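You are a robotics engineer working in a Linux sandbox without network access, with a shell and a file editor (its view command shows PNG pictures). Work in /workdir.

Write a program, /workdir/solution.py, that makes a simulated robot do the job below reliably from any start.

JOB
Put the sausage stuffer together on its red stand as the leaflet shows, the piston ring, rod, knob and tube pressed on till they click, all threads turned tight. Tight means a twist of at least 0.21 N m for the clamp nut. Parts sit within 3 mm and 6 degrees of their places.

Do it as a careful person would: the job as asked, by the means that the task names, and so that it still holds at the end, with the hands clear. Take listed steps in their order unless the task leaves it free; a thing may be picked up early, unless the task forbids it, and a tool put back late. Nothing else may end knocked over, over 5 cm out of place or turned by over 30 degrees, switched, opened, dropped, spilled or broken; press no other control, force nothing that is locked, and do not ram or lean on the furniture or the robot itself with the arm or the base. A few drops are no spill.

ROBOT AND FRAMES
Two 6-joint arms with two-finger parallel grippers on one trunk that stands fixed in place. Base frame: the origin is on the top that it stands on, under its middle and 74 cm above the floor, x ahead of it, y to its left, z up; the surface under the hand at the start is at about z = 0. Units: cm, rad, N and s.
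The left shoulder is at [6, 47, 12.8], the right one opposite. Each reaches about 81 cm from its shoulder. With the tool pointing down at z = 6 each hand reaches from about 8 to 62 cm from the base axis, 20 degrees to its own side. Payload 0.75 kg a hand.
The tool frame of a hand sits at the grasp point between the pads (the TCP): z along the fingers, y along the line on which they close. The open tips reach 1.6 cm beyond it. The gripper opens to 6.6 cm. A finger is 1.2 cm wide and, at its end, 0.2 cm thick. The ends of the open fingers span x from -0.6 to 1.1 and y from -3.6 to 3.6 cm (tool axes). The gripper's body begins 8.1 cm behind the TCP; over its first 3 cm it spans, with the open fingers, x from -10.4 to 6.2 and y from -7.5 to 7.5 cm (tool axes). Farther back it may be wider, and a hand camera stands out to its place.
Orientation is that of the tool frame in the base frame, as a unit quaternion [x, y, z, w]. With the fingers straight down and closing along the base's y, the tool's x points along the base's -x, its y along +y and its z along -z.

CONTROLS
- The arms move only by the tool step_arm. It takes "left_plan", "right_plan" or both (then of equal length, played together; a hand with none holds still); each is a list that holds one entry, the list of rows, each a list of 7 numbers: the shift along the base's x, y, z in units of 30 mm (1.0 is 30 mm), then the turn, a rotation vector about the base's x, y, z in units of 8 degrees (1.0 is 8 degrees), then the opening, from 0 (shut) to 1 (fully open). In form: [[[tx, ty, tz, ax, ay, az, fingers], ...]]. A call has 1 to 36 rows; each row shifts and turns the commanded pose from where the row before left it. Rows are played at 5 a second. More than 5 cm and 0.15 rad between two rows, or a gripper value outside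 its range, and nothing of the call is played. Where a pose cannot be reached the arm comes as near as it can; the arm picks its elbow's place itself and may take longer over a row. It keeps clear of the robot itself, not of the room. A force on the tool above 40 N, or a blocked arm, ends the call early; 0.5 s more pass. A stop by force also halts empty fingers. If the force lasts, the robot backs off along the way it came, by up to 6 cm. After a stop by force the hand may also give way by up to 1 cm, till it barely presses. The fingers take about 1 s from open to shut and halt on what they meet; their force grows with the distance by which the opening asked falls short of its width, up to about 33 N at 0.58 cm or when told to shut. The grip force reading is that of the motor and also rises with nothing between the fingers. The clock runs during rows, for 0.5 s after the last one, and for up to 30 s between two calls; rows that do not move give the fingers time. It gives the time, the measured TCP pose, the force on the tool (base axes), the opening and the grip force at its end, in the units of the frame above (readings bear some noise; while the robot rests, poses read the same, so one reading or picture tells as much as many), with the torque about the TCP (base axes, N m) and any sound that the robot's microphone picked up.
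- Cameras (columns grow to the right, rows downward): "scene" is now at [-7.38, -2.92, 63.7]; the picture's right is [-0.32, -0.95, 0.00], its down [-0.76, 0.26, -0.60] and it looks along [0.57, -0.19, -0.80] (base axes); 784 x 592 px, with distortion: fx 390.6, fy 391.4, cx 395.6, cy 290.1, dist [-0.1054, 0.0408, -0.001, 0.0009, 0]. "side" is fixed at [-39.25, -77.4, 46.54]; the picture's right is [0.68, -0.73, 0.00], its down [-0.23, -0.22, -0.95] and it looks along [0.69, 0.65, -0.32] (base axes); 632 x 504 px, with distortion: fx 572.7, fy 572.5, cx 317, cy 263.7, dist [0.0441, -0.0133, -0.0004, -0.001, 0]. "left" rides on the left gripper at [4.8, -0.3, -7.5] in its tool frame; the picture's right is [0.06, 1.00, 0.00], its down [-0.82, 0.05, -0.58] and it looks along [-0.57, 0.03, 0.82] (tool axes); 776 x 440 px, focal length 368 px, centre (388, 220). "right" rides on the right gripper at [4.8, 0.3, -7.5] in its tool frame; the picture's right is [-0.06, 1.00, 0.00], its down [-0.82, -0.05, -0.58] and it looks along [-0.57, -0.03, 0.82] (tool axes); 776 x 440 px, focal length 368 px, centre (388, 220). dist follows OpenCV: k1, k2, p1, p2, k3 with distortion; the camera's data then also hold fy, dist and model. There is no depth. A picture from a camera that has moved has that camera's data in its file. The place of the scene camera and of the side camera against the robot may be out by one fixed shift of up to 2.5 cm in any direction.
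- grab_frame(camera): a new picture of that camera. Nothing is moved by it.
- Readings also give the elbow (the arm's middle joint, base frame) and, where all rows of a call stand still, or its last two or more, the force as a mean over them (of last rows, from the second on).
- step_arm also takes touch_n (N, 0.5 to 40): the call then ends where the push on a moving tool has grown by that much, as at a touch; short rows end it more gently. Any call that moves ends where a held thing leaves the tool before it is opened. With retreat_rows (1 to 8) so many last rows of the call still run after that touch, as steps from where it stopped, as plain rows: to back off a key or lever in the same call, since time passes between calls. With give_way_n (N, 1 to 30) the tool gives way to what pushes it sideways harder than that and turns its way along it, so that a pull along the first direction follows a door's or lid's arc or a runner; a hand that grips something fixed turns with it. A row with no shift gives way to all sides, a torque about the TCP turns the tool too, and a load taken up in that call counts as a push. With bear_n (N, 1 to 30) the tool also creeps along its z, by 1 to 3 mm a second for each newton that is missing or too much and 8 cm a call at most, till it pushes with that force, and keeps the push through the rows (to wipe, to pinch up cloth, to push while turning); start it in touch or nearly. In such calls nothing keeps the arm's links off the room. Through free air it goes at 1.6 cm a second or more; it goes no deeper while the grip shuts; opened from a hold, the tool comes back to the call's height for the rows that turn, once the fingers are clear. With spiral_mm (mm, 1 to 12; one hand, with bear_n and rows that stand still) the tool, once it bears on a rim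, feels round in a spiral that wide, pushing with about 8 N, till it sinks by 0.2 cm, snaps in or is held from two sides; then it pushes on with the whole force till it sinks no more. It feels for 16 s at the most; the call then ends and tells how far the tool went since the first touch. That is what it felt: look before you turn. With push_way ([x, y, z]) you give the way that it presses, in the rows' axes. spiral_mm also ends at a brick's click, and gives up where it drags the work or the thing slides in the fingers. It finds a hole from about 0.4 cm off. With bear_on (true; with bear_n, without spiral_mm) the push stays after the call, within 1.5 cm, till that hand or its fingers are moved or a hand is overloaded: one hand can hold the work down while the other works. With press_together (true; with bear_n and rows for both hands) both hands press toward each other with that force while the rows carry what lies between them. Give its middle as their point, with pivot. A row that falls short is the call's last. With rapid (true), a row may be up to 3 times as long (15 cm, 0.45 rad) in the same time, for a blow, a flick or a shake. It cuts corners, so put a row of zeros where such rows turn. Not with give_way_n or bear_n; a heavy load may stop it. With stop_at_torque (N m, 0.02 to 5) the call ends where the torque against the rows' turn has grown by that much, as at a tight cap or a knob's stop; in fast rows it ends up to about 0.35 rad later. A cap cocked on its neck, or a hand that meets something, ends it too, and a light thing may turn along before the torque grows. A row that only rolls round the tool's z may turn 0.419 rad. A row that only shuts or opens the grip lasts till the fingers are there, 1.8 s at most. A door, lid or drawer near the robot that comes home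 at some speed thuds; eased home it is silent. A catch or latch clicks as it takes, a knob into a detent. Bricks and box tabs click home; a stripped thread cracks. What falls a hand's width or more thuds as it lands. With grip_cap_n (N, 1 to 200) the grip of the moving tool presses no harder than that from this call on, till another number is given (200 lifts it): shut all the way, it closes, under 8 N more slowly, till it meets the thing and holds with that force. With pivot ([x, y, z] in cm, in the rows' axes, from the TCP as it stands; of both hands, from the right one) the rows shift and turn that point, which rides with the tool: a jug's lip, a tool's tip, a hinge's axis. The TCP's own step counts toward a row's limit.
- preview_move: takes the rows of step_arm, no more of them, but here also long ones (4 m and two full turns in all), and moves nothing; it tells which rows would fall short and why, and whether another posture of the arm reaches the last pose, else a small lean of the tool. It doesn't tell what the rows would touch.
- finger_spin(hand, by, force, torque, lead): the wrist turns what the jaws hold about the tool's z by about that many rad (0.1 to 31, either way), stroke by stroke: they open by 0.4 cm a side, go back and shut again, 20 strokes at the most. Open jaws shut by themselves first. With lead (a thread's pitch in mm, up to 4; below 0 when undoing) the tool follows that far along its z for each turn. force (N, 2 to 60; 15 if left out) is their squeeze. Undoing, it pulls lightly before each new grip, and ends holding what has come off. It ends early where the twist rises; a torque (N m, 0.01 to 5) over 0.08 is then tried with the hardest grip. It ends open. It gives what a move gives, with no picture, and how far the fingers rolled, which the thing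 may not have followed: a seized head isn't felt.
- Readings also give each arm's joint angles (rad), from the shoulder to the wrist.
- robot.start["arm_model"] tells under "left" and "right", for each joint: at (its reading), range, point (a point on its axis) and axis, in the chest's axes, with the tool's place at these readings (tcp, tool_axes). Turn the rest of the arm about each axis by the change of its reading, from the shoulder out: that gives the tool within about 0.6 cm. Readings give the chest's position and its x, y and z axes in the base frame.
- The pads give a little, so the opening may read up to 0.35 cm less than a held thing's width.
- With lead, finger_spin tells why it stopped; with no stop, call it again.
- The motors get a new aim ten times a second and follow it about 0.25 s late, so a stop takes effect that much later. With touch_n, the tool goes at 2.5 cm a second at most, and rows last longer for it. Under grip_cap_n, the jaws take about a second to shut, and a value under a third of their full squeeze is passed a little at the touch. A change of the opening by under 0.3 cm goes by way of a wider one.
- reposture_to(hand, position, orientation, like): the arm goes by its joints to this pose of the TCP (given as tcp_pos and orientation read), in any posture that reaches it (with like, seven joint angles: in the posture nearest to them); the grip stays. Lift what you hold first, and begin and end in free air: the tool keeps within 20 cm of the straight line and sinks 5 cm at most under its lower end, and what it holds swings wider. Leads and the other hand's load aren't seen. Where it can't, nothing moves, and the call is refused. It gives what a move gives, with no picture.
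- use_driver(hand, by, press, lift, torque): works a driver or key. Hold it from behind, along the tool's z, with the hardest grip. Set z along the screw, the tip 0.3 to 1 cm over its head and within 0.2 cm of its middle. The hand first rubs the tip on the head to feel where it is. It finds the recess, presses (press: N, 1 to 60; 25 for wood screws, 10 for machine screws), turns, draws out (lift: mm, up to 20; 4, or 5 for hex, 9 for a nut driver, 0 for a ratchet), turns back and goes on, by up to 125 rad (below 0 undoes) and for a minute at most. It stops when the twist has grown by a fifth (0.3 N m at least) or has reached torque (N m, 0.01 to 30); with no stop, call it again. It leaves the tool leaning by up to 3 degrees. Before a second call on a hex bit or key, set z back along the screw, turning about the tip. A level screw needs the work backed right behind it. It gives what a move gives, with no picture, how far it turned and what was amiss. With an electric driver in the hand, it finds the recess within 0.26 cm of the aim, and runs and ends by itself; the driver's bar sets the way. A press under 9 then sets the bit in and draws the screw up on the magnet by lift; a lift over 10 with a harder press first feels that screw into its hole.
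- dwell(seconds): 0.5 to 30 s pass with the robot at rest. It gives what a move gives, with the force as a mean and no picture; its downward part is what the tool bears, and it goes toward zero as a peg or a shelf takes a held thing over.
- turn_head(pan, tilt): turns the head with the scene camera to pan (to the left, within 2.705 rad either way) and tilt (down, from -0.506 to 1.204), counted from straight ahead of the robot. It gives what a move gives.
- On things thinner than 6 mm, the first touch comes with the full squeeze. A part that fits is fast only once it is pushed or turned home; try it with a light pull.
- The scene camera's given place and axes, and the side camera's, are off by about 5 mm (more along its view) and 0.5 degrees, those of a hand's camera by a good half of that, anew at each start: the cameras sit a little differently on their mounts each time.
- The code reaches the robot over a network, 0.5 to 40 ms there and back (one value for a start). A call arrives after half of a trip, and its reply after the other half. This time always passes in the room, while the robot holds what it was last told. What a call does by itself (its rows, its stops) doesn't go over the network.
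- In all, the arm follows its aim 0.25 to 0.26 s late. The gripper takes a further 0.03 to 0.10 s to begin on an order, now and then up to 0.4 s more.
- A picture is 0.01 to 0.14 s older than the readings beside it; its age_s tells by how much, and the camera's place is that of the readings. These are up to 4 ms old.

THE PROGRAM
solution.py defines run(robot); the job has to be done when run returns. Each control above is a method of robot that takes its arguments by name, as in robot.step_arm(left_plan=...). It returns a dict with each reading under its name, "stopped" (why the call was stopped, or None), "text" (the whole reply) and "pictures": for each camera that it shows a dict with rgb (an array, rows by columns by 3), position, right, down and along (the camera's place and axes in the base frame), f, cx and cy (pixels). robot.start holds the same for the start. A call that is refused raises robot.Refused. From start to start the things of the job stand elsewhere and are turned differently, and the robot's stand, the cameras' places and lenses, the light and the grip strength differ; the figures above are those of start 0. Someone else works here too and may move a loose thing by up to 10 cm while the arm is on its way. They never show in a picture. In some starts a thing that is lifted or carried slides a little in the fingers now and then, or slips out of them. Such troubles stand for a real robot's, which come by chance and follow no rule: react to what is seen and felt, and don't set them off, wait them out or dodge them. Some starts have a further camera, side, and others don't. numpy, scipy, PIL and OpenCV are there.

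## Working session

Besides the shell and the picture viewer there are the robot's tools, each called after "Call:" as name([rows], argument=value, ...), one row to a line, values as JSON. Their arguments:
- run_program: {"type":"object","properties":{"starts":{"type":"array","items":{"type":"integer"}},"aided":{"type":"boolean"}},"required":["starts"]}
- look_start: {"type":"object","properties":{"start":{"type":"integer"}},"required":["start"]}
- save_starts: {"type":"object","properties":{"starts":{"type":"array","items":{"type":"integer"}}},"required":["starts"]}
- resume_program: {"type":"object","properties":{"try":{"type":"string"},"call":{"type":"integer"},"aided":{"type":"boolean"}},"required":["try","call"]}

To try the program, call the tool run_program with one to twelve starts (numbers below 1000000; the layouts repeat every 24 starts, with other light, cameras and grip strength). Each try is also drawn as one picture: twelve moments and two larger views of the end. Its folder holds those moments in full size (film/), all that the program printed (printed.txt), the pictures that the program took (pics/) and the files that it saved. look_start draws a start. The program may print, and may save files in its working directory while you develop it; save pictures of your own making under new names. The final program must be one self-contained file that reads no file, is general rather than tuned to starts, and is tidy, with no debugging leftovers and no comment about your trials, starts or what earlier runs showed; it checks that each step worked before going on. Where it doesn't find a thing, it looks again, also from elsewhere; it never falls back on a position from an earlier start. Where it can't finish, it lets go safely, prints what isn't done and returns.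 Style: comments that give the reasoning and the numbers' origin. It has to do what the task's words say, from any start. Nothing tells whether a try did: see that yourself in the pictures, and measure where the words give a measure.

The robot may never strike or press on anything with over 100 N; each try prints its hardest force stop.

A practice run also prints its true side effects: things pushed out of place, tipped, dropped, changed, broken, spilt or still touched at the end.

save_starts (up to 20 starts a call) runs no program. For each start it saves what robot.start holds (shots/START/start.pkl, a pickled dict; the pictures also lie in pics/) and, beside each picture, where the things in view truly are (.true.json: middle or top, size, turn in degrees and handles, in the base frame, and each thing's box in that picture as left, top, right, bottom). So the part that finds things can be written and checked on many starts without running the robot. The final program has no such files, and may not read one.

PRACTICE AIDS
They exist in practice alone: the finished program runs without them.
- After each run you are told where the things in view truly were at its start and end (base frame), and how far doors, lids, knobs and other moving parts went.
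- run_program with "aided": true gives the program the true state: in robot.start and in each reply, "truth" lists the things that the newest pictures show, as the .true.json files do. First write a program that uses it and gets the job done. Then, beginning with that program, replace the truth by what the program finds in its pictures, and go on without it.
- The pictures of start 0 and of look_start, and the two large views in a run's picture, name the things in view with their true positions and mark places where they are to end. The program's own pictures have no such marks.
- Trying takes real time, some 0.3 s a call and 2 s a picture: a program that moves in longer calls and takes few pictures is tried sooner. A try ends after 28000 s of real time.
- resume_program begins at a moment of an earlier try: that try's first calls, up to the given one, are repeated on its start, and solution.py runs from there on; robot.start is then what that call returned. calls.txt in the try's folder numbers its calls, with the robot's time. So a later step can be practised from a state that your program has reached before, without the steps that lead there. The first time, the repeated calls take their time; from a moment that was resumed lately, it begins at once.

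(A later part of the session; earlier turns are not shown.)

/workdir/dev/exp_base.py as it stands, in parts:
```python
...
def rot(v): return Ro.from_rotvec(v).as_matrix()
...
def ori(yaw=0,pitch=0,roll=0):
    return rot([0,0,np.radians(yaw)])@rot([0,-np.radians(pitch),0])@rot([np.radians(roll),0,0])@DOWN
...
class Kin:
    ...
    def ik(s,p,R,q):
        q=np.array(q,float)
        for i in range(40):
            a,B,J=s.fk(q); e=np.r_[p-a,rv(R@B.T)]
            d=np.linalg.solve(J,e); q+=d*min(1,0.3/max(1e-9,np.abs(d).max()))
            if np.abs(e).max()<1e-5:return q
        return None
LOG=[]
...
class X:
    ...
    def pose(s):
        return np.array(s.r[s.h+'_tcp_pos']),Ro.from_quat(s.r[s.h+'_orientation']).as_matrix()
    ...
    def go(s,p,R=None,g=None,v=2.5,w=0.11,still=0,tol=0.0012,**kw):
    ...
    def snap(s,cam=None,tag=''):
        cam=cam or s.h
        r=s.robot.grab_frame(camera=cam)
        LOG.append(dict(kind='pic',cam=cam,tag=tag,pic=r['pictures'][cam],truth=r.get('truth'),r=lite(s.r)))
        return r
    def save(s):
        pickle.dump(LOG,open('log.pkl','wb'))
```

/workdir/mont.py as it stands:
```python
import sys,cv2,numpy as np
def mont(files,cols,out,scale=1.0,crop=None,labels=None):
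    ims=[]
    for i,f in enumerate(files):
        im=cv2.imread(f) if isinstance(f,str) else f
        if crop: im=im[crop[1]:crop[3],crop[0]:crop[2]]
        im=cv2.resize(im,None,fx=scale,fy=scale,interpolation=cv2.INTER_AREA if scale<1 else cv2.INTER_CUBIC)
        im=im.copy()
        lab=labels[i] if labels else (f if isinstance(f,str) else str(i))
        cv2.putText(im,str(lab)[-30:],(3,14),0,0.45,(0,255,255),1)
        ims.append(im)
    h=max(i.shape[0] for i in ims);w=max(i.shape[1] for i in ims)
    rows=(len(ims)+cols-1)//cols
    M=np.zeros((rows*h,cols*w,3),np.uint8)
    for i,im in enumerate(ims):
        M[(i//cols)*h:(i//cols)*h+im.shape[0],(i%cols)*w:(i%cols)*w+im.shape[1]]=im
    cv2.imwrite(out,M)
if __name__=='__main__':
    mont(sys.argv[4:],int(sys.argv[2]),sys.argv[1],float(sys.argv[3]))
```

```bash
cd /workdir; python - <<'E'
import cv2
from mont import mont
ims=[cv2.rotate(cv2.imread(f'runs/003_start0/pics/{n}_right.png'),cv2.ROTATE_180) for n in('007','009','011','014','016','018')]
mont(ims,2,'v/a.png',1.0)
E
```

```text
(no output)
```

View /workdir/v/a.png

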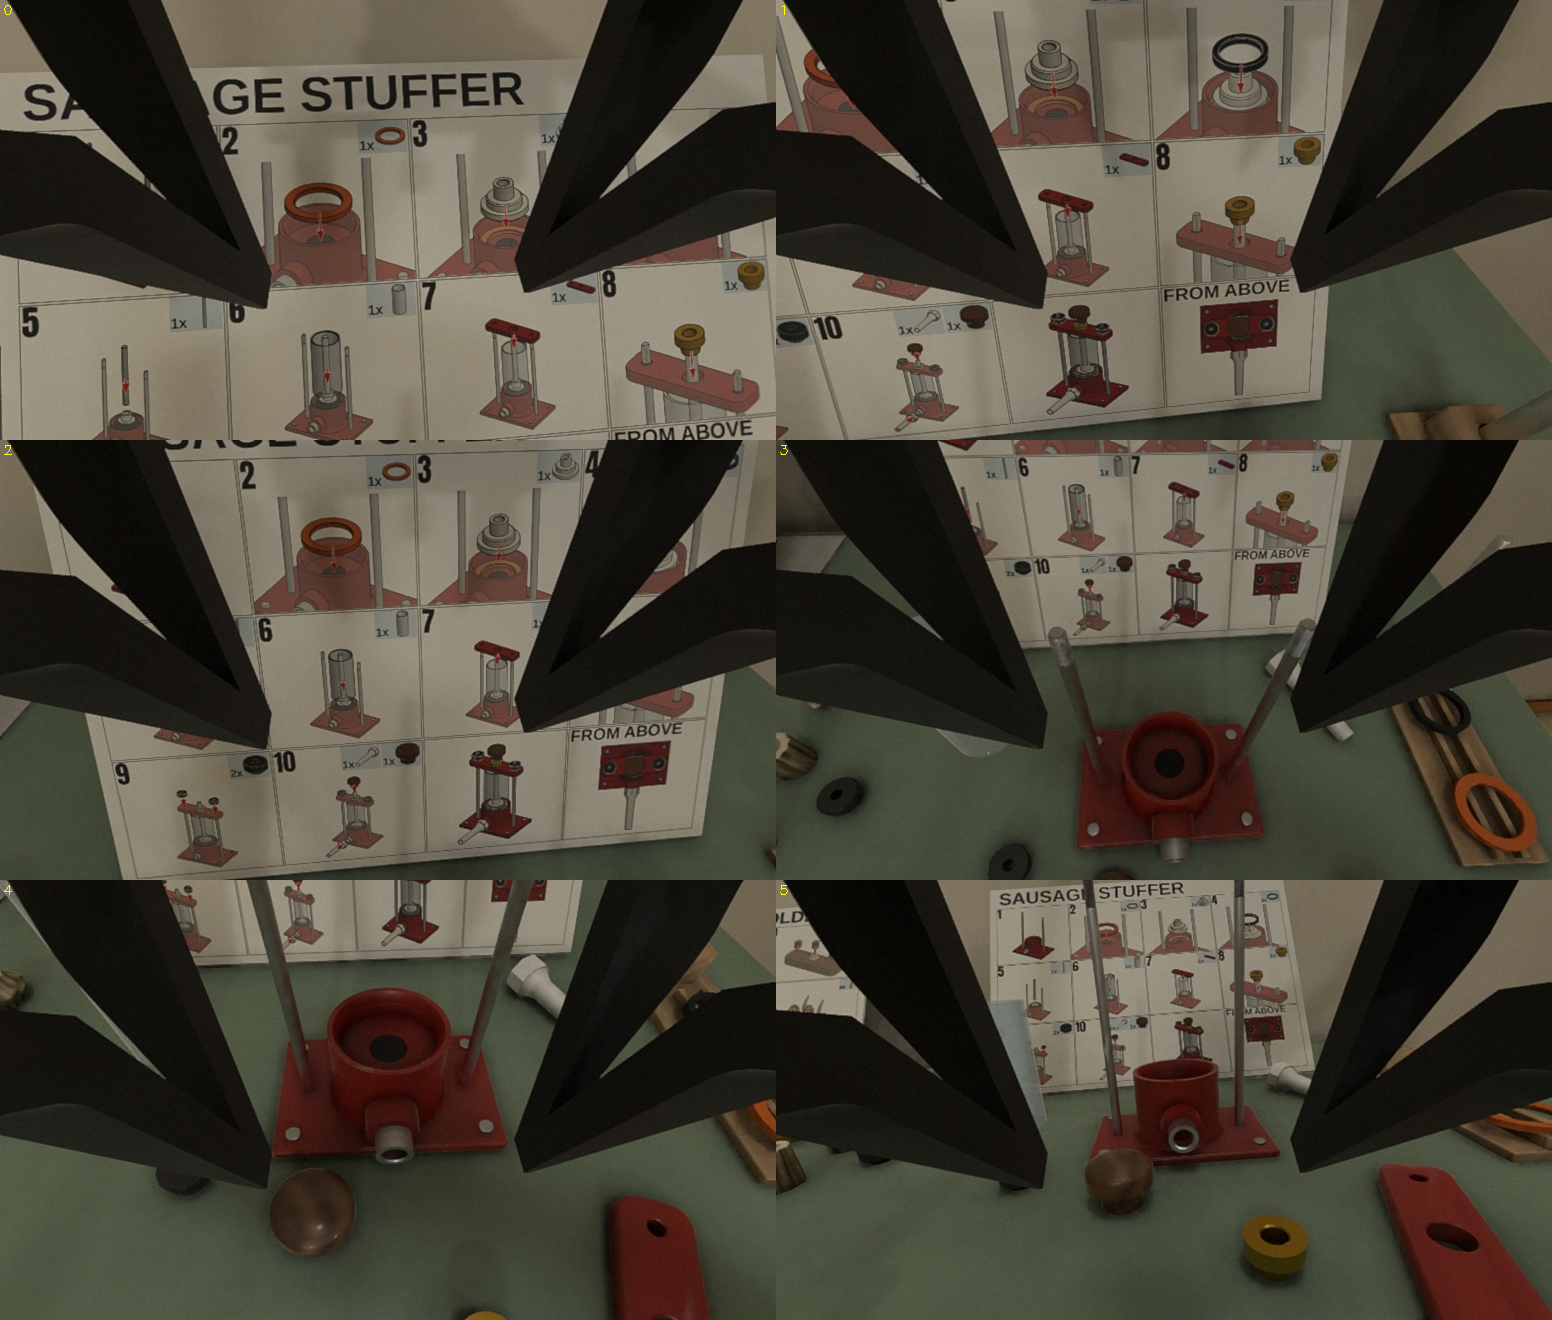

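```bash
cd /workdir; python - <<'E'
import pickle,numpy as np,json,glob
L=pickle.load(open('runs/004_start0/log.pkl','rb'))
for e in L[3:6]:
    r=e['r'];print({k:v for k,v in r.items() if k.startswith('right') or k in('t','chest position','chest axes')})
print(L[4]['r']['text'])
for s in range(24):
    st=pickle.load(open(f'shots/{s}/start.pkl','rb'))
    th={}
    for f in glob.glob(f'shots/{s}/pics/*.true.json'):
        for t in json.load(open(f))['things']: th[(t['name'],tuple(t['centre']))]=t
    o=[f"{n.split()[-1][:4]}({c[0]:.0f},{c[1]:.0f})"+(f"{t['yaw']:.0f}" if n in('yoke bar','stuffing tube','push rod') else '') for (n,c),t in sorted(th.items()) if c[1]<16]
    print(s,np.round(st['chest position'],1),np.round(st['right_tcp_pos']),' '.join(o))
print({t['name']:t['size'] for t in th.values()})
E
```

```text
{'t': 3.7, 'right_tcp_pos': [33.01, -20.09, 27.78], 'right_orientation': [0.0, 1.0, -0.002, -0.001], 'right_force': [-8.1, -7.3, -6.6], 'right_ft_torque': [-0.15, 0.13, -0.07], 'right_gripper_width': 6.6, 'right_finger_force': 0.1, 'right_joint angles': [0.784, 0.094, 0.0, 1.286, 0.0, 1.765, 0.784], 'right_elbow': [12.2, -40.8, 42.11], "right joints allow a turn about the tool's z of": [2.269, -3.84], 'chest position': [-0.01, -0.03, 12.79], 'chest axes': [[1.0, 0.0, 0.0], [0.0, 1.0, 0.0], [0.0, 0.0, 1.0]]}
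{'t': 4.5, 'right_tcp_pos': [33.2, -20.11, 27.8], 'right_orientation': [0.001, 1.0, -0.002, 0.0], 'right_force': [-10.5, -9.3, -8.4], 'right_ft_torque': [-0.13, 0.07, -0.02], 'right_gripper_width': 6.6, 'right_finger_force': 0.1, 'right_joint angles': [0.78, 0.098, 0.0, 1.283, 0.0, 1.765, 0.78], 'right_elbow': [12.29, -40.81, 42.11], "right joints allow a turn about the tool's z of": [2.269, -3.84], 'chest position': [-0.01, -0.03, 12.79], 'chest axes': [[1.0, 0.0, 0.0], [0.0, 1.0, 0.0], [0.0, 0.0, 1.0]]}
{'t': 5.2, 'right_tcp_pos': [33.41, -20.12, 27.81], 'right_orientation': [0.0, 1.0, -0.001, 0.0], 'right_force': [-9.8, -8.2, -7.8], 'right_ft_torque': [0.0, 0.01, -0.02], 'right_gripper_width': 6.6, 'right_finger_force': 0.0, 'right_joint angles': [0.777, 0.101, 0.0, 1.276, 0.0, 1.765, 0.777], 'right_elbow': [12.39, -40.69, 42.01], "right joints allow a turn about the tool's z of": [2.269, -3.84], 'chest position': [-0.01, -0.03, 12.79], 'chest axes': [[1.0, 0.0, 0.0], [0.0, 1.0, 0.0], [0.0, 0.0, 1.0]]}
t: 4.5
left_tcp_pos: [30.06, 47.08, 34.59]
left_orientation: [0.001, 1.0, 0.001, -0.004]
left_force: [-0.7, -1.1, -1.9]
left_ft_torque: [0.05, -0.18, 0.07]
left_gripper_width: 6.6
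left_finger_force: 0.0
left_joint angles: [-0.002, -0.314, 0.0, 1.496, -0.003, 1.967, -0.003]
left_elbow: [2.41, 46.99, 43.22]
right_tcp_pos: [33.2, -20.11, 27.8]
right_orientation: [0.001, 1.0, -0.002, 0.0]
right_force: [-10.5, -9.3, -8.4]
right_ft_torque: [-0.13, 0.07, -0.02]
right_gripper_width: 6.6
right_finger_force: 0.1
right_joint angles: [0.78, 0.098, 0.0, 1.283, 0.0, 1.765, 0.78]
right_elbow: [12.29, -40.81, 42.11]
right joints allow a turn about the tool's z of: [2.269, -3.84]
chest position: [-0.01, -0.03, 12.79]
chest axes: [[1.0, 0.0, 0.0], [0.0, 1.0, 0.0], [0.0, 0.0, 1.0]]
head pan, tilt: [-0.326, 0.93]
0 [-0.  -0.  12.8] [ 28. -31.  35.] seal(31,-47) nut(30,-9) nut(36,6) bush(20,-24) knob(27,-16) pist(15,-4) ring(41,-47) rod(48,-48)89 barr(42,-4) tube(43,-36)-60 bar(20,-33)-20
1 [-0.  -0.  12.8] [ 29. -31.  35.] seal(25,-39) nut(19,-21) nut(42,-13) bush(21,-3) knob(9,-10) rest(33,-40) pist(38,-2) ring(34,-40) rod(42,-42)80 barr(26,7) tube(40,-28)-58 bar(17,-30)-175
2 [-0.  -0.  12.8] [ 33. -42.  31.] seal(30,-47) nut(31,6) nut(46,-10) bush(21,6) knob(47,-22) rest(37,-46) pist(15,-14) ring(39,-45) rod(46,-44)101 barr(34,-6) tube(45,-32)-65 bar(13,-31)174
3 [-0.  -0.  12.8] [ 38. -42.  31.] seal(22,-44) nut(35,-5) nut(38,2) bush(46,-22) knob(20,-26) rest(29,-47) pist(25,5) ring(30,-48) rod(37,-50)69 barr(16,-0) tube(40,-33)-98 bar(22,-13)24
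4 [ 0.  -0.  12.8] [ 33. -48.  31.] seal(26,-48) nut(22,-6) nut(45,5) bush(31,6) knob(24,-29) rest(33,-47) pist(24,-15) ring(35,-47) rod(42,-47)95 barr(47,-4) tube(37,-36)-84 bar(34,-4)-179
5 [ 0.   0.  12.8] [ 32. -36.  31.] seal(20,-40) nut(16,0) nut(37,-6) bush(28,-5) knob(21,-27) rest(28,-42) pist(15,-7) ring(29,-42) rod(37,-45)73 barr(38,4) tube(32,-28)-88 bar(15,-19)176
6 [-0.   0.  12.8] [ 31. -35.  31.] seal(19,-40) nut(28,2) nut(31,-28) bush(46,5) knob(39,-3) rest(27,-40) pist(11,-15) ring(28,-40) rod(36,-41)87 barr(46,-17) tube(44,-26)-74 bar(26,-9)-115
7 [-0.   0.  12.8] [ 26. -33.  35.] seal(24,-39) nut(21,-24) nut(27,-4) bush(40,-4) knob(41,-18) rest(31,-39) pist(31,4) ring(33,-39) rod(40,-38)92 barr(41,6) tube(38,-28)-63 bar(10,-21)-31
8 [-0.  -0.  12.8] [ 30. -38.  31.] seal(24,-40) nut(24,9) nut(27,-2) bush(29,8) knob(41,-20) rest(31,-41) pist(21,-24) ring(33,-41) rod(40,-42)82 barr(38,6) tube(33,-29)-67 bar(16,-7)-138
9 [-0.   0.  12.8] [ 26. -32.  37.] seal(10,-34) nut(12,-8) nut(13,-14) bush(39,-5) knob(24,-11) rest(18,-34) pist(20,-2) ring(20,-34) rod(27,-34)88 barr(30,3) tube(37,-28)-53 bar(12,-22)168
10 [ 0.  -0.  12.8] [ 30. -40.  31.] seal(31,-44) nut(19,-13) nut(30,-6) bush(20,-20) knob(12,-0) rest(39,-43) pist(47,5) ring(40,-43) rod(48,-43)93 barr(38,5) tube(44,-23)-58 bar(27,-32)-9
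11 [-0.  -0.  12.8] [ 25. -34.  38.] seal(26,-42) nut(16,10) nut(25,-18) bush(47,-2) knob(46,9) rest(34,-41) pist(35,1) ring(35,-41) rod(43,-40)99 barr(25,-1) tube(43,-27)-36 bar(18,-31)-4
12 [-0.   0.  12.8] [ 31. -43.  31.] seal(22,-45) nut(27,-14) nut(30,-36) bush(38,5) knob(20,-2) rest(30,-46) pist(21,-15) ring(31,-46) rod(39,-47)82 barr(31,-6) tube(42,-33)-82 bar(15,-28)-130
13 [ 0.  -0.  12.8] [ 26. -32.  35.] seal(30,-41) nut(16,-20) nut(24,-8) bush(47,-11) knob(26,-22) rest(38,-43) pist(21,4) ring(39,-44) rod(46,-46)75 barr(36,-1) tube(41,-28)-41 bar(27,-30)178
14 [ 0.  -0.  12.8] [ 30. -37.  31.] seal(24,-48) nut(22,-22) nut(28,-7) bush(7,-12) knob(10,-18) rest(32,-47) pist(25,1) ring(33,-47) rod(40,-46)95 barr(40,1) tube(39,-28)-51 bar(41,-13)64
15 [-0.  -0.  12.8] [ 31. -40.  31.] seal(22,-44) nut(40,-10) nut(42,-23) bush(20,-10) knob(14,-23) rest(30,-43) pist(34,-2) ring(31,-43) rod(39,-42)99 barr(23,-2) tube(38,-33)-89 bar(24,-31)1
16 [-0.   0.  12.8] [ 35. -37.  31.] seal(26,-44) nut(24,-16) nut(32,-33) bush(46,5) knob(41,-2) rest(34,-44) pist(17,-3) ring(36,-45) rod(43,-45)84 barr(47,-19) tube(45,-33)-69 bar(21,-29)-102
17 [ 0.  -0.  12.8] [ 32. -44.  31.] seal(23,-41) nut(30,-4) nut(44,-12) bush(42,1) knob(20,-14) rest(31,-43) pist(9,-15) ring(32,-43) rod(40,-45)74 barr(21,3) tube(40,-26)-35 bar(10,-26)-155
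18 [-0.   0.  12.8] [ 28. -31.  34.] seal(24,-45) nut(13,-13) nut(21,1) bush(31,-3) knob(34,9) rest(31,-43) pist(18,8) ring(33,-43) rod(40,-41)103 barr(40,-20) tube(34,-33)-90 bar(14,-29)-137
19 [-0.  -0.  12.8] [ 31. -34.  31.] seal(25,-42) nut(15,9) nut(27,-6) bush(18,-12) knob(36,-5) rest(32,-40) pist(12,-2) ring(34,-40) rod(41,-39)99 barr(27,1) tube(35,-29)-95 bar(10,-25)-10
20 [-0.  -0.  12.8] [ 26. -36.  31.] seal(25,-39) nut(35,-3) nut(37,-32) bush(27,3) knob(42,-8) rest(33,-40) pist(12,8) ring(34,-40) rod(42,-42)81 barr(40,6) tube(28,-26)-100 bar(15,-11)93
21 [-0.  -0.  12.8] [ 38. -45.  31.] seal(22,-39) nut(10,-18) nut(32,-3) bush(42,-18) knob(22,-22) rest(29,-39) pist(30,6) ring(31,-39) rod(38,-39)89 barr(14,4) tube(38,-26)-53 bar(14,-9)155
22 [ 0.  -0.  12.8] [ 25. -34.  37.] seal(24,-41) nut(33,10) nut(44,-4) bush(37,-3) knob(23,3) rest(31,-40) pist(20,-19) ring(33,-40) rod(40,-40)93 barr(21,-8) tube(34,-26)-70 bar(19,-30)5
23 [-0.   0.  12.8] [ 33. -42.  31.] seal(26,-40) nut(24,-29) nut(35,6) bush(44,-18) knob(42,2) rest(33,-41) pist(28,-5) ring(35,-41) rod(42,-41)85 barr(17,-2) tube(43,-28)-31 bar(20,-20)-8
{'base seal': [6.0, 5.8, 0.5], 'stuffer barrel': [6.0, 6.0, 12.5], 'piston': [5.2, 5.2, 3.4], 'yoke bar': [14.2, 4.0, 1.2], 'guide bush': [3.0, 2.9, 2.0], 'piston ring': [5.2, 5.1, 0.7], 'push rod': [1.2, 1.2, 15.0], 'clamp nut': [3.0, 2.9, 1.6], 'palm knob': [4.4, 4.4, 3.3], 'stuffing tube': [3.3, 3.3, 10.0], 'parts rest': [23.0, 7.2, 3.8], 'walnut base': [29.0, 9.5, 11.3], 'candle cup': [3.0, 3.0, 3.2], 'candle': [2.2, 2.2, 7.7]}
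```

```bash
cd /workdir; cat > dev/rough.py <<'E'
def scene_proj(p,X):
    Y=(X-p['position'])@np.array([p['right'],p['down'],p['along']]).T
    x,y=Y[...,0]/Y[...,2],Y[...,1]/Y[...,2];k1,k2,p1,p2,k3=p.get('dist',np.zeros(5));r=x*x+y*y;g=1+r*(k1+r*(k2+r*k3))
    return np.stack([p['f']*(x*g+2*p1*x*y+p2*(r+2*x*x))+p['cx'],p.get('fy',p['f'])*(y*g+p1*(r+2*y*y)+2*p2*x*y)+p['cy']],-1)-.5
def at_px(im,uv):
    return im[np.clip(np.round(uv[...,1]).astype(int),0,im.shape[0]-1),np.clip(np.round(uv[...,0]).astype(int),0,im.shape[1]-1)]
def rough_stand(p):
    L=np.log(cv2.GaussianBlur(p['rgb'].astype(np.float32),(0,0),1)+6)
    G=np.stack(np.meshgrid(np.arange(12,46,.5),np.arange(-36,8,.5),[0.]),-1).reshape(-1,3)
    L=L-np.median(at_px(L,scene_proj(p,G)),0)
    red=((L[...,0]-L[...,1]>0.7)&(L[...,2]-L[...,1]>-0.3)).astype(float)
    g=np.stack(np.meshgrid(np.linspace(-4.4,4.4,7),np.linspace(-6.9,6.9,9),[.7]),-1).reshape(-1,3)
    o=np.array([[x,y,.7] for y in(-8.3,8.3) for x in np.linspace(-4,4,5)]+[[-5.8,y,.3] for y in(-7,-5.5,-4,4,5.5,7)]+[[5.8,y,.7] for y in(-7,-6,6,7)])
    C=np.stack(np.meshgrid(np.arange(20,48,.5),np.arange(-34,0,.5),[0.]),-1).reshape(-1,1,3);best=(-9,)
    for a in range(-30,31,3):
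        R=rot([0,0,np.radians(a)]);s=at_px(red,scene_proj(p,C+g@R.T)).mean(1)-at_px(red,scene_proj(p,C+o@R.T)).mean(1)
        if s.max()>best[0]: best=(s.max(),C[s.argmax(),0],a)
    return best
E
cat dev/exp_base.py dev/rough.py - > /tmp/t.py <<'E'
import json,glob
for s in range(28):
    st=pickle.load(open(f'shots/{s}/start.pkl','rb'))
    th={}
    for f in glob.glob(f'shots/{s}/pics/*.true.json'):
        for t in json.load(open(f))['things']: th[t['name']]=t
    print(s,rough_stand(st['pictures']['scene']),[(n,t['centre'],t['size'],t['yaw']) for n,t in th.items() if 'leaf' in n or 'antl' in n or 'sleeve' in n or 'pan' in n][:3])
E
python /tmp/t.py; grep -h -i -E "leaflet|sleeve|antler" runs/006_start0/printed.txt | head; python - <<'E'
import pickle
L=pickle.load(open('/workdir/runs/006_start0/log.pkl','rb'))
print({t['name']:(t['centre'],t['size'],t['yaw']) for e in L if e['kind']=='pic' for t in e['truth']})
E
```

```text
0 (np.float64(0.8571428571428571), array([ 36. , -22.5,   0. ]), 0) []
1 (np.float64(0.8888888888888888), array([ 33.5, -15.5,   0. ]), 3) [('leaflet', [57.3, 46.7, 13.3], [42.0, 19.3, 26.5], -90.0)]
2 (np.float64(0.8888888888888888), array([ 34., -21.,   0.]), 0) []
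3 (np.float64(0.8571428571428571), array([ 35. , -21.5,   0. ]), 0) [('leaflet', [62.3, 41.7, 13.3], [42.0, 19.3, 26.5], -90.0)]
4 (np.float64(0.873015873015873), array([ 35.5, -21.5,   0. ]), 0) [('leaflet', [62.3, 41.7, 13.3], [42.0, 19.3, 26.5], -90.0)]
5 (np.float64(0.8253968253968254), array([ 32.5, -17.5,   0. ]), 0) [('leaflet', [57.3, 46.7, 13.3], [42.0, 19.3, 26.5], -90.0)]
6 (np.float64(0.8571428571428571), array([ 36.5, -15. ,   0. ]), -3) [('leaflet', [62.3, 46.7, 13.3], [42.0, 19.3, 26.5], -90.0)]
7 (np.float64(0.8571428571428571), array([ 30., -15.,   0.]), 0) [('leaflet', [57.3, 46.7, 13.3], [42.0, 19.3, 26.5], -90.0)]
8 (np.float64(0.873015873015873), array([ 34.5, -16. ,   0. ]), 0) [('leaflet', [57.3, 46.7, 13.3], [42.0, 19.3, 26.5], -90.0)]
9 (np.float64(0.7936507936507936), array([ 32. , -15.5,   0. ]), 0) [('leaflet', [57.3, 46.7, 13.3], [42.0, 19.3, 26.5], -90.0)]
10 (np.float64(0.8412698412698413), array([ 38., -16.,   0.]), 0) [('leaflet', [62.3, 46.7, 13.3], [42.0, 19.3, 26.5], -90.0)]
11 (np.float64(0.8412698412698413), array([ 34., -16.,   0.]), 0) []
12 (np.float64(0.8571428571428571), array([ 35.5, -21. ,   0. ]), 0) [('leaflet', [62.3, 41.7, 13.3], [42.0, 19.3, 26.5], -90.0)]
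13 (np.float64(0.873015873015873), array([ 35.5, -15. ,   0. ]), 3) []
14 (np.float64(0.8571428571428571), array([ 30. , -20.5,   0. ]), 0) [('leaflet', [57.3, 41.7, 13.3], [42.0, 19.3, 26.5], -90.0)]
15 (np.float64(0.873015873015873), array([ 32.5, -15. ,   0. ]), 3) [('leaflet', [57.3, 46.7, 13.3], [42.0, 19.3, 26.5], -90.0)]
16 (np.float64(0.8571428571428571), array([ 36.5, -19. ,   0. ]), 0) [('leaflet', [62.3, 41.7, 13.3], [42.0, 19.3, 26.5], -90.0)]
17 (np.float64(0.8571428571428571), array([ 32., -15.,   0.]), 0) [('leaflet', [57.3, 46.7, 13.3], [42.0, 19.3, 26.5], -90.0)]
18 (np.float64(0.8571428571428571), array([ 32.5, -15.5,   0. ]), 0) [('leaflet', [57.3, 46.7, 13.3], [42.0, 19.3, 26.5], -90.0)]
19 (np.float64(0.8412698412698413), array([ 30.5, -16.5,   0. ]), 3) [('leaflet', [57.3, 46.7, 13.3], [42.0, 19.3, 26.5], -90.0)]
20 (np.float64(0.8412698412698413), array([ 29.5, -15.5,   0. ]), 0) [('leaflet', [57.3, 46.7, 13.3], [42.0, 19.3, 26.5], -90.0)]
21 (np.float64(0.9047619047619048), array([ 30.5, -17.5,   0. ]), 3) [('leaflet', [57.3, 46.7, 13.3], [42.0, 19.3, 26.5], -90.0)]
22 (np.float64(0.6825396825396826), array([ 31.5, -18. ,   0. ]), 3) [('leaflet', [57.3, 46.7, 13.3], [42.0, 19.3, 26.5], -90.0)]
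23 (np.float64(0.8412698412698413), array([ 36., -18.,   0.]), 0) []
24 (np.float64(0.8412698412698413), array([ 37.5, -23. ,   0. ]), 0) []
25 (np.float64(0.873015873015873), array([ 30.5, -15. ,   0. ]), 0) [('leaflet', [57.3, 46.7, 13.3], [42.0, 19.3, 26.5], -90.0)]
26 (np.float64(0.8571428571428571), array([ 38. , -19.5,   0. ]), 3) []
27 (np.float64(0.8888888888888888), array([ 36.5, -20. ,   0. ]), 3) [('leaflet', [62.3, 41.7, 13.3], [42.0, 19.3, 26.5], -90.0)]
{'base seal': ([31.4, -47.0, 2.0], [6.0, 5.8, 0.5], 89.0), 'stuffer barrel': ([42.1, -4.0, 6.3], [6.0, 6.0, 12.5], -154.0), 'piston': ([14.8, -3.5, 1.7], [5.2, 5.2, 3.4], 92.0), 'yoke bar': ([20.2, -33.0, 0.6], [14.2, 4.0, 1.2], -20.0), 'guide bush': ([20.3, -24.4, 1.0], [3.0, 2.9, 2.0], 6.0), 'piston ring': ([40.7, -47.3, 2.1], [5.2, 5.1, 0.7], 89.0), 'push rod': ([48.2, -47.5, 8.3], [1.2, 1.2, 15.0], 89.0), 'clamp nut': ([36.0, 5.9, 0.8], [3.0, 2.9, 1.6], 88.0), 'palm knob': ([26.8, -16.4, 1.7], [4.4, 4.4, 3.3], 33.0), 'stuffing tube': ([43.2, -35.6, 1.2], [3.3, 3.3, 10.0], -60.0), 'antler sleeve': ([39.4, 11.5, 1.7], [3.1, 2.9, 3.4], -170.0), 'drip pan': ([25.4, 19.7, 0.6], [5.6, 5.6, 1.1], 90.0), 'walnut base': ([32.4, 41.7, 5.7], [29.0, 9.5, 11.3], -90.0), 'candle': ([29.9, 67.0, 4.4], [2.2, 2.2, 7.7], 90.0), 'parts rest': ([39.2, -47.2, 1.9], [23.0, 7.2, 3.8], -1.0), 'candle cup': ([45.4, 34.2, 1.6], [3.0, 3.0, 3.2], 90.0), 'leaflet': ([61.1, -18.5, 13.3], [42.0, 19.3, 26.5], -88.0), 'knobbly antler crown': ([46.9, 11.5, 1.3], [4.8, 4.6, 2.6], 90.0)}
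```

```bash
cd /workdir; cat > dev/views.py <<'E'
CAMP=np.array([4.76,0.29,-7.51]);CAMR=rot(np.radians([-26.95,-28.55,90.2]))
def look(target,R,z,px=(388,150)):
    d=R@CAMR@np.array([(px[0]-388)/368,(px[1]-220)/368,1]);c=R@CAMP
    return np.array(target)-d*(target[2]-z-c[2])/d[2]-c
def stand_views(S):
    az=np.degrees(np.arctan2(S[1]+47,S[0]-6));out=[]
    for yaw,pitch,roll,z in[(0,0,0,28),(0,25,0,26),(-60,10,0,26),(-100,-10,0,26),(-50,0,25,27),(0,10,25,26),(50,15,0,26),(100,-10,0,26),(60,0,-25,27),(0,10,-25,26),(-30,40,0,25),(0,15,0,36),(0,-12,0,25)]:
        R=ori(az+yaw,pitch,roll);out.append((look(np.r_[S[:2],6],R,z),R))
    return out
E
cat dev/exp_base.py dev/rough.py dev/views.py - > /tmp/t.py <<'E'
for s in(0,6,20,10):
    st=pickle.load(open(f'shots/{s}/start.pkl','rb'));K=Kin(st['arm_model']['right'],np.array(st['chest position']))
    S=rough_stand(st['pictures']['scene'])[1];q=K.at;print(s,S)
    for p,R in stand_views(S):
        a=K.ik(p,R,q);print(p,a, a is not None and bool((a<K.lim[:,1]).all() and (a>K.lim[:,0]).all()))
        if a is not None:q=a
E
python /tmp/t.py
```

```text
0 [ 36.  -22.5   0. ]
[ 29.03 -27.56  28.  ] [ 0.7  -0.18  1.6   0.    1.73  0.02] True
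[ 19.03 -35.55  26.  ] [ 0.76 -0.91  2.2  -0.03  1.41  0.07] True
[ 24.79 -17.73  26.  ] [ 1.1  -0.05  1.54 -0.17  1.64  1.45] True
[ 34.48 -18.95  26.  ] [0.69 0.12 1.33 0.17 1.66 1.77] True
[ 25.42 -29.88  27.  ] [ 0.46 -0.52  1.98  0.35  1.42  0.64] True
[ 31.9  -38.31  26.  ] [ 0.01 -0.23  1.79  0.45  1.73 -0.68] True
[ 35.28 -37.29  26.  ] [ 0.16 -0.21  1.71  0.26  1.59 -1.39] True
[ 38.64 -25.32  26.  ] [ 0.67  0.09  1.36 -0.17  1.65 -1.77] True
[ 27.24 -33.29  27.  ] [ 0.76 -0.59  2.03 -0.25  1.35 -0.96] True
[ 18.71 -22.57  26.  ] [ 1.4  -0.21  1.77 -0.44  1.74  0.71] True
[ -0.38 -27.49  25.  ] [ 2.4  -0.33  1.99 -0.56  1.9   2.17] True
[ 17.66 -36.41  36.  ] [ 0.76 -0.7   1.72 -0.02  1.86  0.07] True
[ 33.52 -24.03  25.  ] [0.69 0.14 1.33 0.   1.88 0.01] True
6 [ 36.5 -15.    0. ]
[ 30.21 -20.89  28.  ] [ 0.82  0.    1.39 -0.    1.74  0.01] True
[ 21.29 -30.06  26.  ] [ 0.85 -0.72  2.13 -0.02  1.3   0.04] True
[ 24.79 -11.66  26.  ] [ 1.17  0.12  1.32 -0.17  1.67  1.39] True
[ 34.55 -11.67  26.  ] [0.82 0.33 1.03 0.18 1.75 1.79] True
[ 26.91 -23.64  27.  ] [ 0.63 -0.35  1.85  0.34  1.36  0.67] True
[ 34.39 -31.2   26.  ] [ 0.23 -0.09  1.64  0.46  1.69 -0.58] True
[ 37.63 -29.77  26.  ] [ 0.36 -0.05  1.55  0.25  1.58 -1.31] True
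[ 39.47 -17.47  26.  ] [ 0.8   0.3   1.08 -0.17  1.73 -1.79] True
[ 29.15 -26.79  27.  ] [ 0.87 -0.41  1.9  -0.25  1.29 -0.96] True
[ 19.35 -17.22  26.  ] [ 1.42 -0.07  1.62 -0.46  1.7   0.61] True
[  1.02 -24.47  25.  ] [ 2.31 -0.34  2.   -0.63  1.78  1.99] True
[ 20.03 -31.08  36.  ] [ 0.86 -0.55  1.64 -0.01  1.79  0.05] True
[ 34.23 -16.83  25.  ] [0.82 0.35 1.03 0.   1.97 0.01] True
20 [ 29.5 -15.5   0. ]
[ 23.97 -22.1   28.  ] [ 0.95 -0.16  1.58  0.    1.73  0.02] True
[ 16.21 -32.27  26.  ] [ 1.   -0.89  2.2  -0.03  1.4   0.06] True
[ 17.47 -13.59  26.  ] [ 1.34 -0.04  1.52 -0.17  1.64  1.44] True
[ 27.17 -12.42  26.  ] [0.94 0.14 1.3  0.17 1.67 1.77] True
[ 21.02 -25.23  27.  ] [ 0.71 -0.51  1.97  0.35  1.41  0.64] True
[ 29.36 -31.84  26.  ] [ 0.26 -0.22  1.78  0.45  1.72 -0.67] True
[ 32.39 -30.02  26.  ] [ 0.41 -0.19  1.7   0.26  1.59 -1.38] True
[ 32.74 -17.59  26.  ] [ 0.92  0.11  1.34 -0.17  1.66 -1.78] True
[ 23.62 -28.09  27.  ] [ 1.01 -0.57  2.02 -0.25  1.34 -0.96] True
[ 12.74 -19.76  26.  ] [ 1.63 -0.2   1.76 -0.44  1.74  0.7 ] True
[ -4.59 -29.17  25.  ] [ 2.62 -0.33  2.   -0.57  1.89  2.15] True
[ 15.08 -33.44  36.  ] [ 1.   -0.69  1.71 -0.02  1.86  0.07] True
[ 27.46 -17.59  25.  ] [0.94 0.16 1.3  0.   1.88 0.01] True
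10 [ 38. -16.   0.]
[ 31.48 -21.63  28.  ] [0.78 0.02 1.38 0.   1.75 0.01] True
[ 22.2  -30.44  26.  ] [ 0.81 -0.71  2.12 -0.02  1.29  0.04] True
[ 26.43 -12.2   26.  ] [ 1.12  0.13  1.31 -0.17  1.67  1.38] True
[ 36.19 -12.59  26.  ] [0.78 0.35 1.   0.18 1.76 1.79] True
[ 28.08 -24.25  27.  ] [ 0.6  -0.34  1.84  0.34  1.36  0.67] True
[ 35.25 -32.1   26.  ] [ 0.2  -0.08  1.63  0.46  1.69 -0.58] True
[ 38.54 -30.8   26.  ] [ 0.32 -0.04  1.53  0.25  1.58 -1.31] True
[ 40.87 -18.58  26.  ] [ 0.76  0.31  1.06 -0.17  1.74 -1.79] True
[ 30.19 -27.49  27.  ] [ 0.83 -0.4   1.89 -0.25  1.29 -0.96] True
[ 20.77 -17.53  26.  ] [ 1.37 -0.06  1.61 -0.46  1.7   0.61] True
[  2.17 -24.05  25.  ] [ 2.26 -0.33  2.   -0.63  1.77  1.97] True
[ 20.9  -31.41  36.  ] [ 0.82 -0.54  1.64 -0.01  1.78  0.05] True
[ 35.66 -17.74  25.  ] [0.78 0.37 1.   0.   1.98 0.01] True
```

```bash
cd /workdir; sed -i 's/(-30,40,0,25)/(-15,27,0,25)/' dev/views.py; cat dev/exp_base.py dev/rough.py dev/views.py - > solution.py <<'E'
def run(robot):
    x=X(robot);S=rough_stand(robot.start['pictures']['scene'])[1];print(S)
    LOG[0]['pictures']=robot.start['pictures'];LOG[0]['S']=S
    for k,(p,R) in enumerate(stand_views(S)):
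        if x.go(p,R,v=4,w=0.14,still=1): x.snap(tag='stand')
    for p,R in(([22,-42,26],ori(0,-5)),([24,-8,26],ori(45,-5)),([14,-22,26],ori(60,-10))):
        if x.go(p,R,v=4,w=0.14,still=1): x.snap(tag='survey')
    x.go([24,-30,27],ori(200-360+360-30,-5),v=4,w=.14)
    for g in(1,.6,.3,0):
        x.go(x.pose()[0],g=g,still=3);x.snap(tag='finger')
    x.save()
E
```

```text
(no output)
```

Call:
run_program(starts=[1,2,3,6,9,22], aided=true)

```text
start 1: the program crashed; ended at 17 s after 17 calls; force stops 0; side effects: none; picture: runs/007_start1/film.png
truly, at the start (base frame, cm): base seal middle [25.3, -38.9, 2.0], turned 80.0 degrees; stuffer barrel middle [26.0, 7.0, 6.3], turned 93.0 degrees; piston middle [37.9, -1.6, 1.7], turned 129.0 degrees; yoke bar middle [16.8, -29.6, 0.6], turned -175.0 degrees; guide bush middle [21.3, -3.0, 1.0], turned 137.0 degrees; piston ring middle [34.4, -40.5, 2.1], turned 80.0 degrees; push rod middle [41.8, -41.7, 8.3], turned 80.0 degrees; clamp nut middle [42.5, -13.4, 0.8], turned -70.0 degrees; clamp nut middle [19.1, -21.3, 0.8], turned 147.0 degrees; palm knob middle [9.1, -10.3, 1.7], turned 99.0 degrees; stuffing tube middle [40.4, -28.2, 1.2], turned -58.0 degrees; walnut base middle [27.4, 46.7, 5.7], turned -90.0 degrees; candle cup middle [40.4, 39.2, 1.6], turned 90.0 degrees; leaflet middle [57.3, 46.7, 13.3], turned -90.0 degrees; parts rest middle [33.0, -40.2, 1.9], turned -10.0 degrees; candle middle [31.9, 72.0, 4.4], turned 90.0 degrees
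truly, at the end (base frame, cm): base seal middle [25.3, -38.9, 2.0], turned 80.0 degrees; stuffer barrel middle [26.0, 7.0, 6.3], turned 93.0 degrees; piston middle [37.9, -1.6, 1.7], turned 129.0 degrees; yoke bar middle [16.8, -29.6, 0.6], turned -175.0 degrees; guide bush middle [21.3, -3.0, 1.0], turned 137.0 degrees; piston ring middle [34.4, -40.5, 2.1], turned 80.0 degrees; push rod middle [41.8, -41.7, 8.3], turned 80.0 degrees; clamp nut middle [42.5, -13.4, 0.8], turned -70.0 degrees; clamp nut middle [19.1, -21.3, 0.8], turned 147.0 degrees; palm knob middle [9.1, -10.3, 1.7], turned 99.0 degrees; stuffing tube middle [40.4, -28.2, 1.2], turned -58.0 degrees; leaflet middle [57.1, -15.6, 13.3], turned -90.0 degrees; walnut base middle [27.4, 46.7, 5.7], turned -90.0 degrees; candle cup middle [40.4, 39.2, 1.6], turned 90.0 degrees; parts rest middle [33.0, -40.2, 1.9], turned -10.0 degrees; leaflet middle [57.3, 46.7, 13.3], turned -90.0 degrees
[ 33.5 -15.5   0. ]
Traceback (most recent call last):
  File "solution.py", line 103, in run
    if x.go(p,R,v=4,w=0.14,still=1): x.snap(tag='stand')
       ~~~~^^^^^^^^^^^^^^^^^^^^^^^^
  File "solution.py", line 59, in go
    s.r=s.robot.step_arm(**{s.h+'_plan':[rows[:36]]},**kw); rows=rows[36:]
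        ~~~~~~~~~~~~~~~~^^^^^^^^^^^^^^^^^^^^^^^^^^^^^^^^^^
Refused: row 1 steps farther than a row can; nothing moved

start 2: the program crashed; ended at 17 s after 17 calls; force stops 0; side effects: none; picture: runs/007_start2/film.png
truly, at the start (base frame, cm): base seal middle [29.7, -47.0, 2.0], turned 101.0 degrees; stuffer barrel middle [33.5, -5.9, 6.3], turned -142.0 degrees; piston middle [14.6, -13.9, 1.7], turned -32.0 degrees; yoke bar middle [13.1, -31.0, 0.6], turned 174.0 degrees; guide bush middle [20.8, 6.0, 1.0], turned -68.0 degrees; piston ring middle [38.8, -45.3, 2.1], turned 101.0 degrees; push rod middle [46.2, -43.9, 8.3], turned 101.0 degrees; clamp nut middle [30.7, 5.8, 0.8], turned 114.0 degrees; clamp nut middle [45.5, -9.8, 0.8], turned 123.0 degrees; palm knob middle [46.8, -22.5, 1.7], turned 12.0 degrees; stuffing tube middle [44.7, -31.9, 1.2], turned -65.0 degrees; walnut base middle [32.4, 41.7, 5.7], turned -90.0 degrees; parts rest middle [37.4, -45.5, 1.9], turned 11.0 degrees; candle middle [29.9, 67.0, 4.4], turned 90.0 degrees; candle middle [36.9, 67.0, 4.4], turned 90.0 degrees; candle cup middle [45.4, 34.2, 1.6], turned 90.0 degrees
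truly, at the end (base frame, cm): base seal middle [29.7, -47.0, 2.0], turned 101.0 degrees; stuffer barrel middle [33.5, -5.9, 6.3], turned -142.0 degrees; piston middle [14.6, -13.9, 1.7], turned -32.0 degrees; yoke bar middle [13.1, -31.0, 0.6], turned 174.0 degrees; guide bush middle [20.8, 6.0, 1.0], turned -68.0 degrees; piston ring middle [38.8, -45.3, 2.1], turned 101.0 degrees; push rod middle [46.2, -43.9, 8.3], turned 101.0 degrees; clamp nut middle [30.7, 5.8, 0.8], turned 114.0 degrees; clamp nut middle [45.5, -9.8, 0.8], turned 123.0 degrees; palm knob middle [46.8, -22.5, 1.7], turned 12.0 degrees; stuffing tube middle [44.7, -31.9, 1.2], turned -65.0 degrees; leaflet middle [62.3, -20.8, 13.3], turned -90.0 degrees; walnut base middle [32.4, 41.7, 5.7], turned -90.0 degrees; parts rest middle [37.4, -45.5, 1.9], turned 11.0 degrees; candle middle [29.9, 67.0, 4.4], turned 90.0 degrees; candle middle [36.9, 67.0, 4.4], turned 90.0 degrees
[ 34. -21.   0.]
Traceback (most recent call last):
  File "solution.py", line 103, in run
    if x.go(p,R,v=4,w=0.14,still=1): x.snap(tag='stand')
       ~~~~^^^^^^^^^^^^^^^^^^^^^^^^
  File "solution.py", line 59, in go
    s.r=s.robot.step_arm(**{s.h+'_plan':[rows[:36]]},**kw); rows=rows[36:]
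        ~~~~~~~~~~~~~~~~^^^^^^^^^^^^^^^^^^^^^^^^^^^^^^^^^^
Refused: row 1 steps farther than a row can; nothing moved

start 3: the program crashed; ended at 17 s after 17 calls; force stops 0; side effects: none; picture: runs/007_start3/film.png
truly, at the start (base frame, cm): base seal middle [21.7, -44.4, 2.0], turned 69.0 degrees; stuffer barrel middle [16.4, -0.4, 6.3], turned 85.0 degrees; piston middle [25.4, 5.0, 1.7], turned 17.0 degrees; yoke bar middle [22.5, -13.0, 0.6], turned 24.0 degrees; guide bush middle [46.5, -21.6, 1.0], turned 8.0 degrees; piston ring middle [30.4, -47.7, 2.1], turned 69.0 degrees; push rod middle [37.4, -50.3, 8.3], turned 69.0 degrees; clamp nut middle [35.1, -5.3, 0.8], turned 51.0 degrees; clamp nut middle [37.8, 1.7, 0.8], turned 122.0 degrees; palm knob middle [19.5, -25.8, 1.7], turned 14.0 degrees; stuffing tube middle [39.6, -33.4, 1.2], turned -98.0 degrees; walnut base middle [32.4, 41.7, 5.7], turned -90.0 degrees; parts rest middle [29.0, -47.1, 1.9], turned -21.0 degrees; leaflet middle [62.3, 41.7, 13.3], turned -90.0 degrees; candle cup middle [45.4, 34.2, 1.6], turned 90.0 degrees; candle middle [36.9, 67.0, 4.4], turned 90.0 degrees
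truly, at the end (base frame, cm): base seal middle [21.7, -44.4, 2.0], turned 69.0 degrees; stuffer barrel middle [16.4, -0.4, 6.3], turned 85.0 degrees; piston middle [25.4, 5.0, 1.7], turned 17.0 degrees; yoke bar middle [22.5, -13.0, 0.6], turned 24.0 degrees; guide bush middle [46.5, -21.6, 1.0], turned 8.0 degrees; piston ring middle [30.4, -47.7, 2.1], turned 69.0 degrees; push rod middle [37.4, -50.3, 8.3], turned 69.0 degrees; clamp nut middle [35.1, -5.3, 0.8], turned 51.0 degrees; clamp nut middle [37.8, 1.7, 0.8], turned 122.0 degrees; palm knob middle [19.5, -25.8, 1.7], turned 14.0 degrees; stuffing tube middle [39.6, -33.4, 1.2], turned -98.0 degrees; leaflet middle [62.3, -20.8, 13.3], turned -90.0 degrees; walnut base middle [32.4, 41.7, 5.7], turned -90.0 degrees; leaflet middle [62.3, 41.7, 13.3], turned -90.0 degrees; candle cup middle [45.4, 34.2, 1.6], turned 90.0 degrees; candle middle [36.9, 67.0, 4.4], turned 90.0 degrees
[ 35.  -21.5   0. ]
Traceback (most recent call last):
  File "solution.py", line 103, in run
    if x.go(p,R,v=4,w=0.14,still=1): x.snap(tag='stand')
       ~~~~^^^^^^^^^^^^^^^^^^^^^^^^
  File "solution.py", line 59, in go
    s.r=s.robot.step_arm(**{s.h+'_plan':[rows[:36]]},**kw); rows=rows[36:]
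        ~~~~~~~~~~~~~~~~^^^^^^^^^^^^^^^^^^^^^^^^^^^^^^^^^^
Refused: row 1 steps farther than a row can; nothing moved

start 6: the program ran to its end; ended at 43 s after 41 calls; force stops 0; side effects: none; picture: runs/007_start6/film.png
truly, at the start (base frame, cm): base seal middle [19.2, -40.0, 2.0], turned 87.0 degrees; stuffer barrel middle [46.5, -17.0, 6.3], turned -166.0 degrees; piston middle [11.2, -14.8, 1.7], turned -149.0 degrees; yoke bar middle [26.3, -9.2, 0.6], turned -115.0 degrees; guide bush middle [46.5, 5.4, 1.0], turned 82.0 degrees; piston ring middle [28.5, -40.5, 2.1], turned 87.0 degrees; push rod middle [36.0, -41.0, 8.3], turned 87.0 degrees; clamp nut middle [30.6, -27.5, 0.8], turned -74.0 degrees; clamp nut middle [28.3, 1.8, 0.8], turned 52.0 degrees; palm knob middle [39.0, -3.0, 1.7], turned 8.0 degrees; stuffing tube middle [44.0, -25.9, 1.2], turned -74.0 degrees; walnut base middle [32.4, 46.7, 5.7], turned -90.0 degrees; candle cup middle [45.4, 39.2, 1.6], turned 90.0 degrees; parts rest middle [27.0, -40.4, 1.9], turned -3.0 degrees; leaflet middle [62.3, 46.7, 13.3], turned -90.0 degrees; candle middle [36.9, 72.0, 4.4], turned 90.0 degrees
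truly, at the end (base frame, cm): base seal middle [19.2, -40.0, 2.0], turned 87.0 degrees; stuffer barrel middle [46.5, -17.0, 6.3], turned -166.0 degrees; piston middle [11.2, -14.8, 1.7], turned -149.0 degrees; yoke bar middle [26.3, -9.2, 0.6], turned -115.0 degrees; guide bush middle [46.5, 5.4, 1.0], turned 82.0 degrees; piston ring middle [28.5, -40.5, 2.1], turned 87.0 degrees; push rod middle [36.0, -41.0, 8.3], turned 87.0 degrees; clamp nut middle [30.6, -27.5, 0.8], turned -74.0 degrees; clamp nut middle [28.3, 1.8, 0.8], turned 52.0 degrees; palm knob middle [39.0, -3.0, 1.7], turned 8.0 degrees; stuffing tube middle [44.0, -25.9, 1.2], turned -74.0 degrees; parts rest middle [27.0, -40.4, 1.9], turned -3.0 degrees; walnut base middle [32.4, 46.7, 5.7], turned -90.0 degrees; candle cup middle [45.4, 39.2, 1.6], turned 90.0 degrees; leaflet middle [62.3, 46.7, 13.3], turned -90.0 degrees; candle middle [36.9, 72.0, 4.4], turned 90.0 degrees
[ 36.5 -15.    0. ]

start 9: the program ran to its end; ended at 42 s after 41 calls; force stops 0; side effects: none; picture: runs/007_start9/film.png
truly, at the start (base frame, cm): base seal middle [10.2, -33.5, 2.0], turned 88.0 degrees; stuffer barrel middle [30.0, 2.9, 6.3], turned -96.0 degrees; piston middle [20.4, -1.5, 1.7], turned 177.0 degrees; yoke bar middle [12.5, -21.6, 0.6], turned 168.0 degrees; guide bush middle [39.1, -5.0, 1.0], turned 68.0 degrees; piston ring middle [19.5, -33.9, 2.1], turned 88.0 degrees; push rod middle [27.0, -34.2, 8.3], turned 88.0 degrees; clamp nut middle [12.4, -8.3, 0.8], turned 118.0 degrees; clamp nut middle [12.7, -14.2, 0.8], turned -51.0 degrees; palm knob middle [23.9, -11.4, 1.7], turned 71.0 degrees; stuffing tube middle [36.8, -27.6, 1.2], turned -53.0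 degrees; walnut base middle [27.4, 46.7, 5.7], turned -90.0 degrees; candle cup middle [40.4, 39.2, 1.6], turned 90.0 degrees; leaflet middle [57.3, 46.7, 13.3], turned -90.0 degrees; parts rest middle [18.0, -33.8, 1.9], turned -2.0 degrees; candle middle [31.9, 72.0, 4.4], turned 90.0 degrees
truly, at the end (base frame, cm): base seal middle [10.2, -33.5, 2.0], turned 88.0 degrees; stuffer barrel middle [30.0, 2.9, 6.3], turned -96.0 degrees; piston middle [20.4, -1.5, 1.7], turned 177.0 degrees; yoke bar middle [12.5, -21.6, 0.6], turned 168.0 degrees; guide bush middle [39.1, -5.0, 1.0], turned 68.0 degrees; piston ring middle [19.5, -33.9, 2.1], turned 88.0 degrees; push rod middle [27.0, -34.2, 8.3], turned 88.0 degrees; clamp nut middle [12.4, -8.3, 0.8], turned 118.0 degrees; clamp nut middle [12.7, -14.2, 0.8], turned -51.0 degrees; palm knob middle [23.9, -11.4, 1.7], turned 71.0 degrees; stuffing tube middle [36.8, -27.6, 1.2], turned -53.0 degrees; parts rest middle [18.0, -33.8, 1.9], turned -2.0 degrees; walnut base middle [27.4, 46.7, 5.7], turned -90.0 degrees; candle cup middle [40.4, 39.2, 1.6], turned 90.0 degrees; leaflet middle [57.3, 46.7, 13.3], turned -90.0 degrees; candle middle [31.9, 72.0, 4.4], turned 90.0 degrees
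[ 32.  -15.5   0. ]

start 22: the program ran to its end; ended at 42 s after 41 calls; force stops 0; side effects: none; picture: runs/007_start22/film.png
truly, at the start (base frame, cm): base seal middle [23.5, -40.6, 2.0], turned 93.0 degrees; stuffer barrel middle [21.1, -8.2, 6.3], turned -101.0 degrees; piston middle [20.3, -18.8, 1.7], turned -36.0 degrees; yoke bar middle [19.4, -29.5, 0.6], turned 5.0 degrees; guide bush middle [36.6, -3.2, 1.0], turned -156.0 degrees; piston ring middle [32.8, -40.1, 2.1], turned 93.0 degrees; push rod middle [40.2, -39.6, 8.3], turned 93.0 degrees; clamp nut middle [32.9, 10.4, 0.8], turned 32.0 degrees; clamp nut middle [43.5, -4.0, 0.8], turned 125.0 degrees; palm knob middle [22.9, 2.7, 1.7], turned 50.0 degrees; stuffing tube middle [34.5, -26.0, 1.2], turned -70.0 degrees; walnut base middle [27.4, 46.7, 5.7], turned -90.0 degrees; candle cup middle [40.4, 39.2, 1.6], turned 90.0 degrees; leaflet middle [57.3, 46.7, 13.3], turned -90.0 degrees; parts rest middle [31.3, -40.1, 1.9], turned 3.0 degrees; candle middle [31.9, 72.0, 4.4], turned 90.0 degrees
truly, at the end (base frame, cm): base seal middle [23.5, -40.6, 2.0], turned 93.0 degrees; stuffer barrel middle [21.1, -8.2, 6.3], turned -101.0 degrees; piston middle [20.3, -18.8, 1.7], turned -36.0 degrees; yoke bar middle [19.4, -29.5, 0.6], turned 5.0 degrees; guide bush middle [36.6, -3.2, 1.0], turned -156.0 degrees; piston ring middle [32.8, -40.1, 2.1], turned 93.0 degrees; push rod middle [40.2, -39.6, 8.3], turned 93.0 degrees; clamp nut middle [32.9, 10.4, 0.8], turned 32.0 degrees; clamp nut middle [43.5, -4.0, 0.8], turned 125.0 degrees; palm knob middle [22.9, 2.7, 1.7], turned 50.0 degrees; stuffing tube middle [34.5, -26.0, 1.2], turned -70.0 degrees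; parts rest middle [31.3, -40.1, 1.9], turned 3.0 degrees; walnut base middle [27.4, 46.7, 5.7], turned -90.0 degrees; candle cup middle [40.4, 39.2, 1.6], turned 90.0 degrees; leaflet middle [57.3, 46.7, 13.3], turned -90.0 degrees; candle middle [31.9, 72.0, 4.4], turned 90.0 degrees
[ 31.5 -18.    0. ]
```

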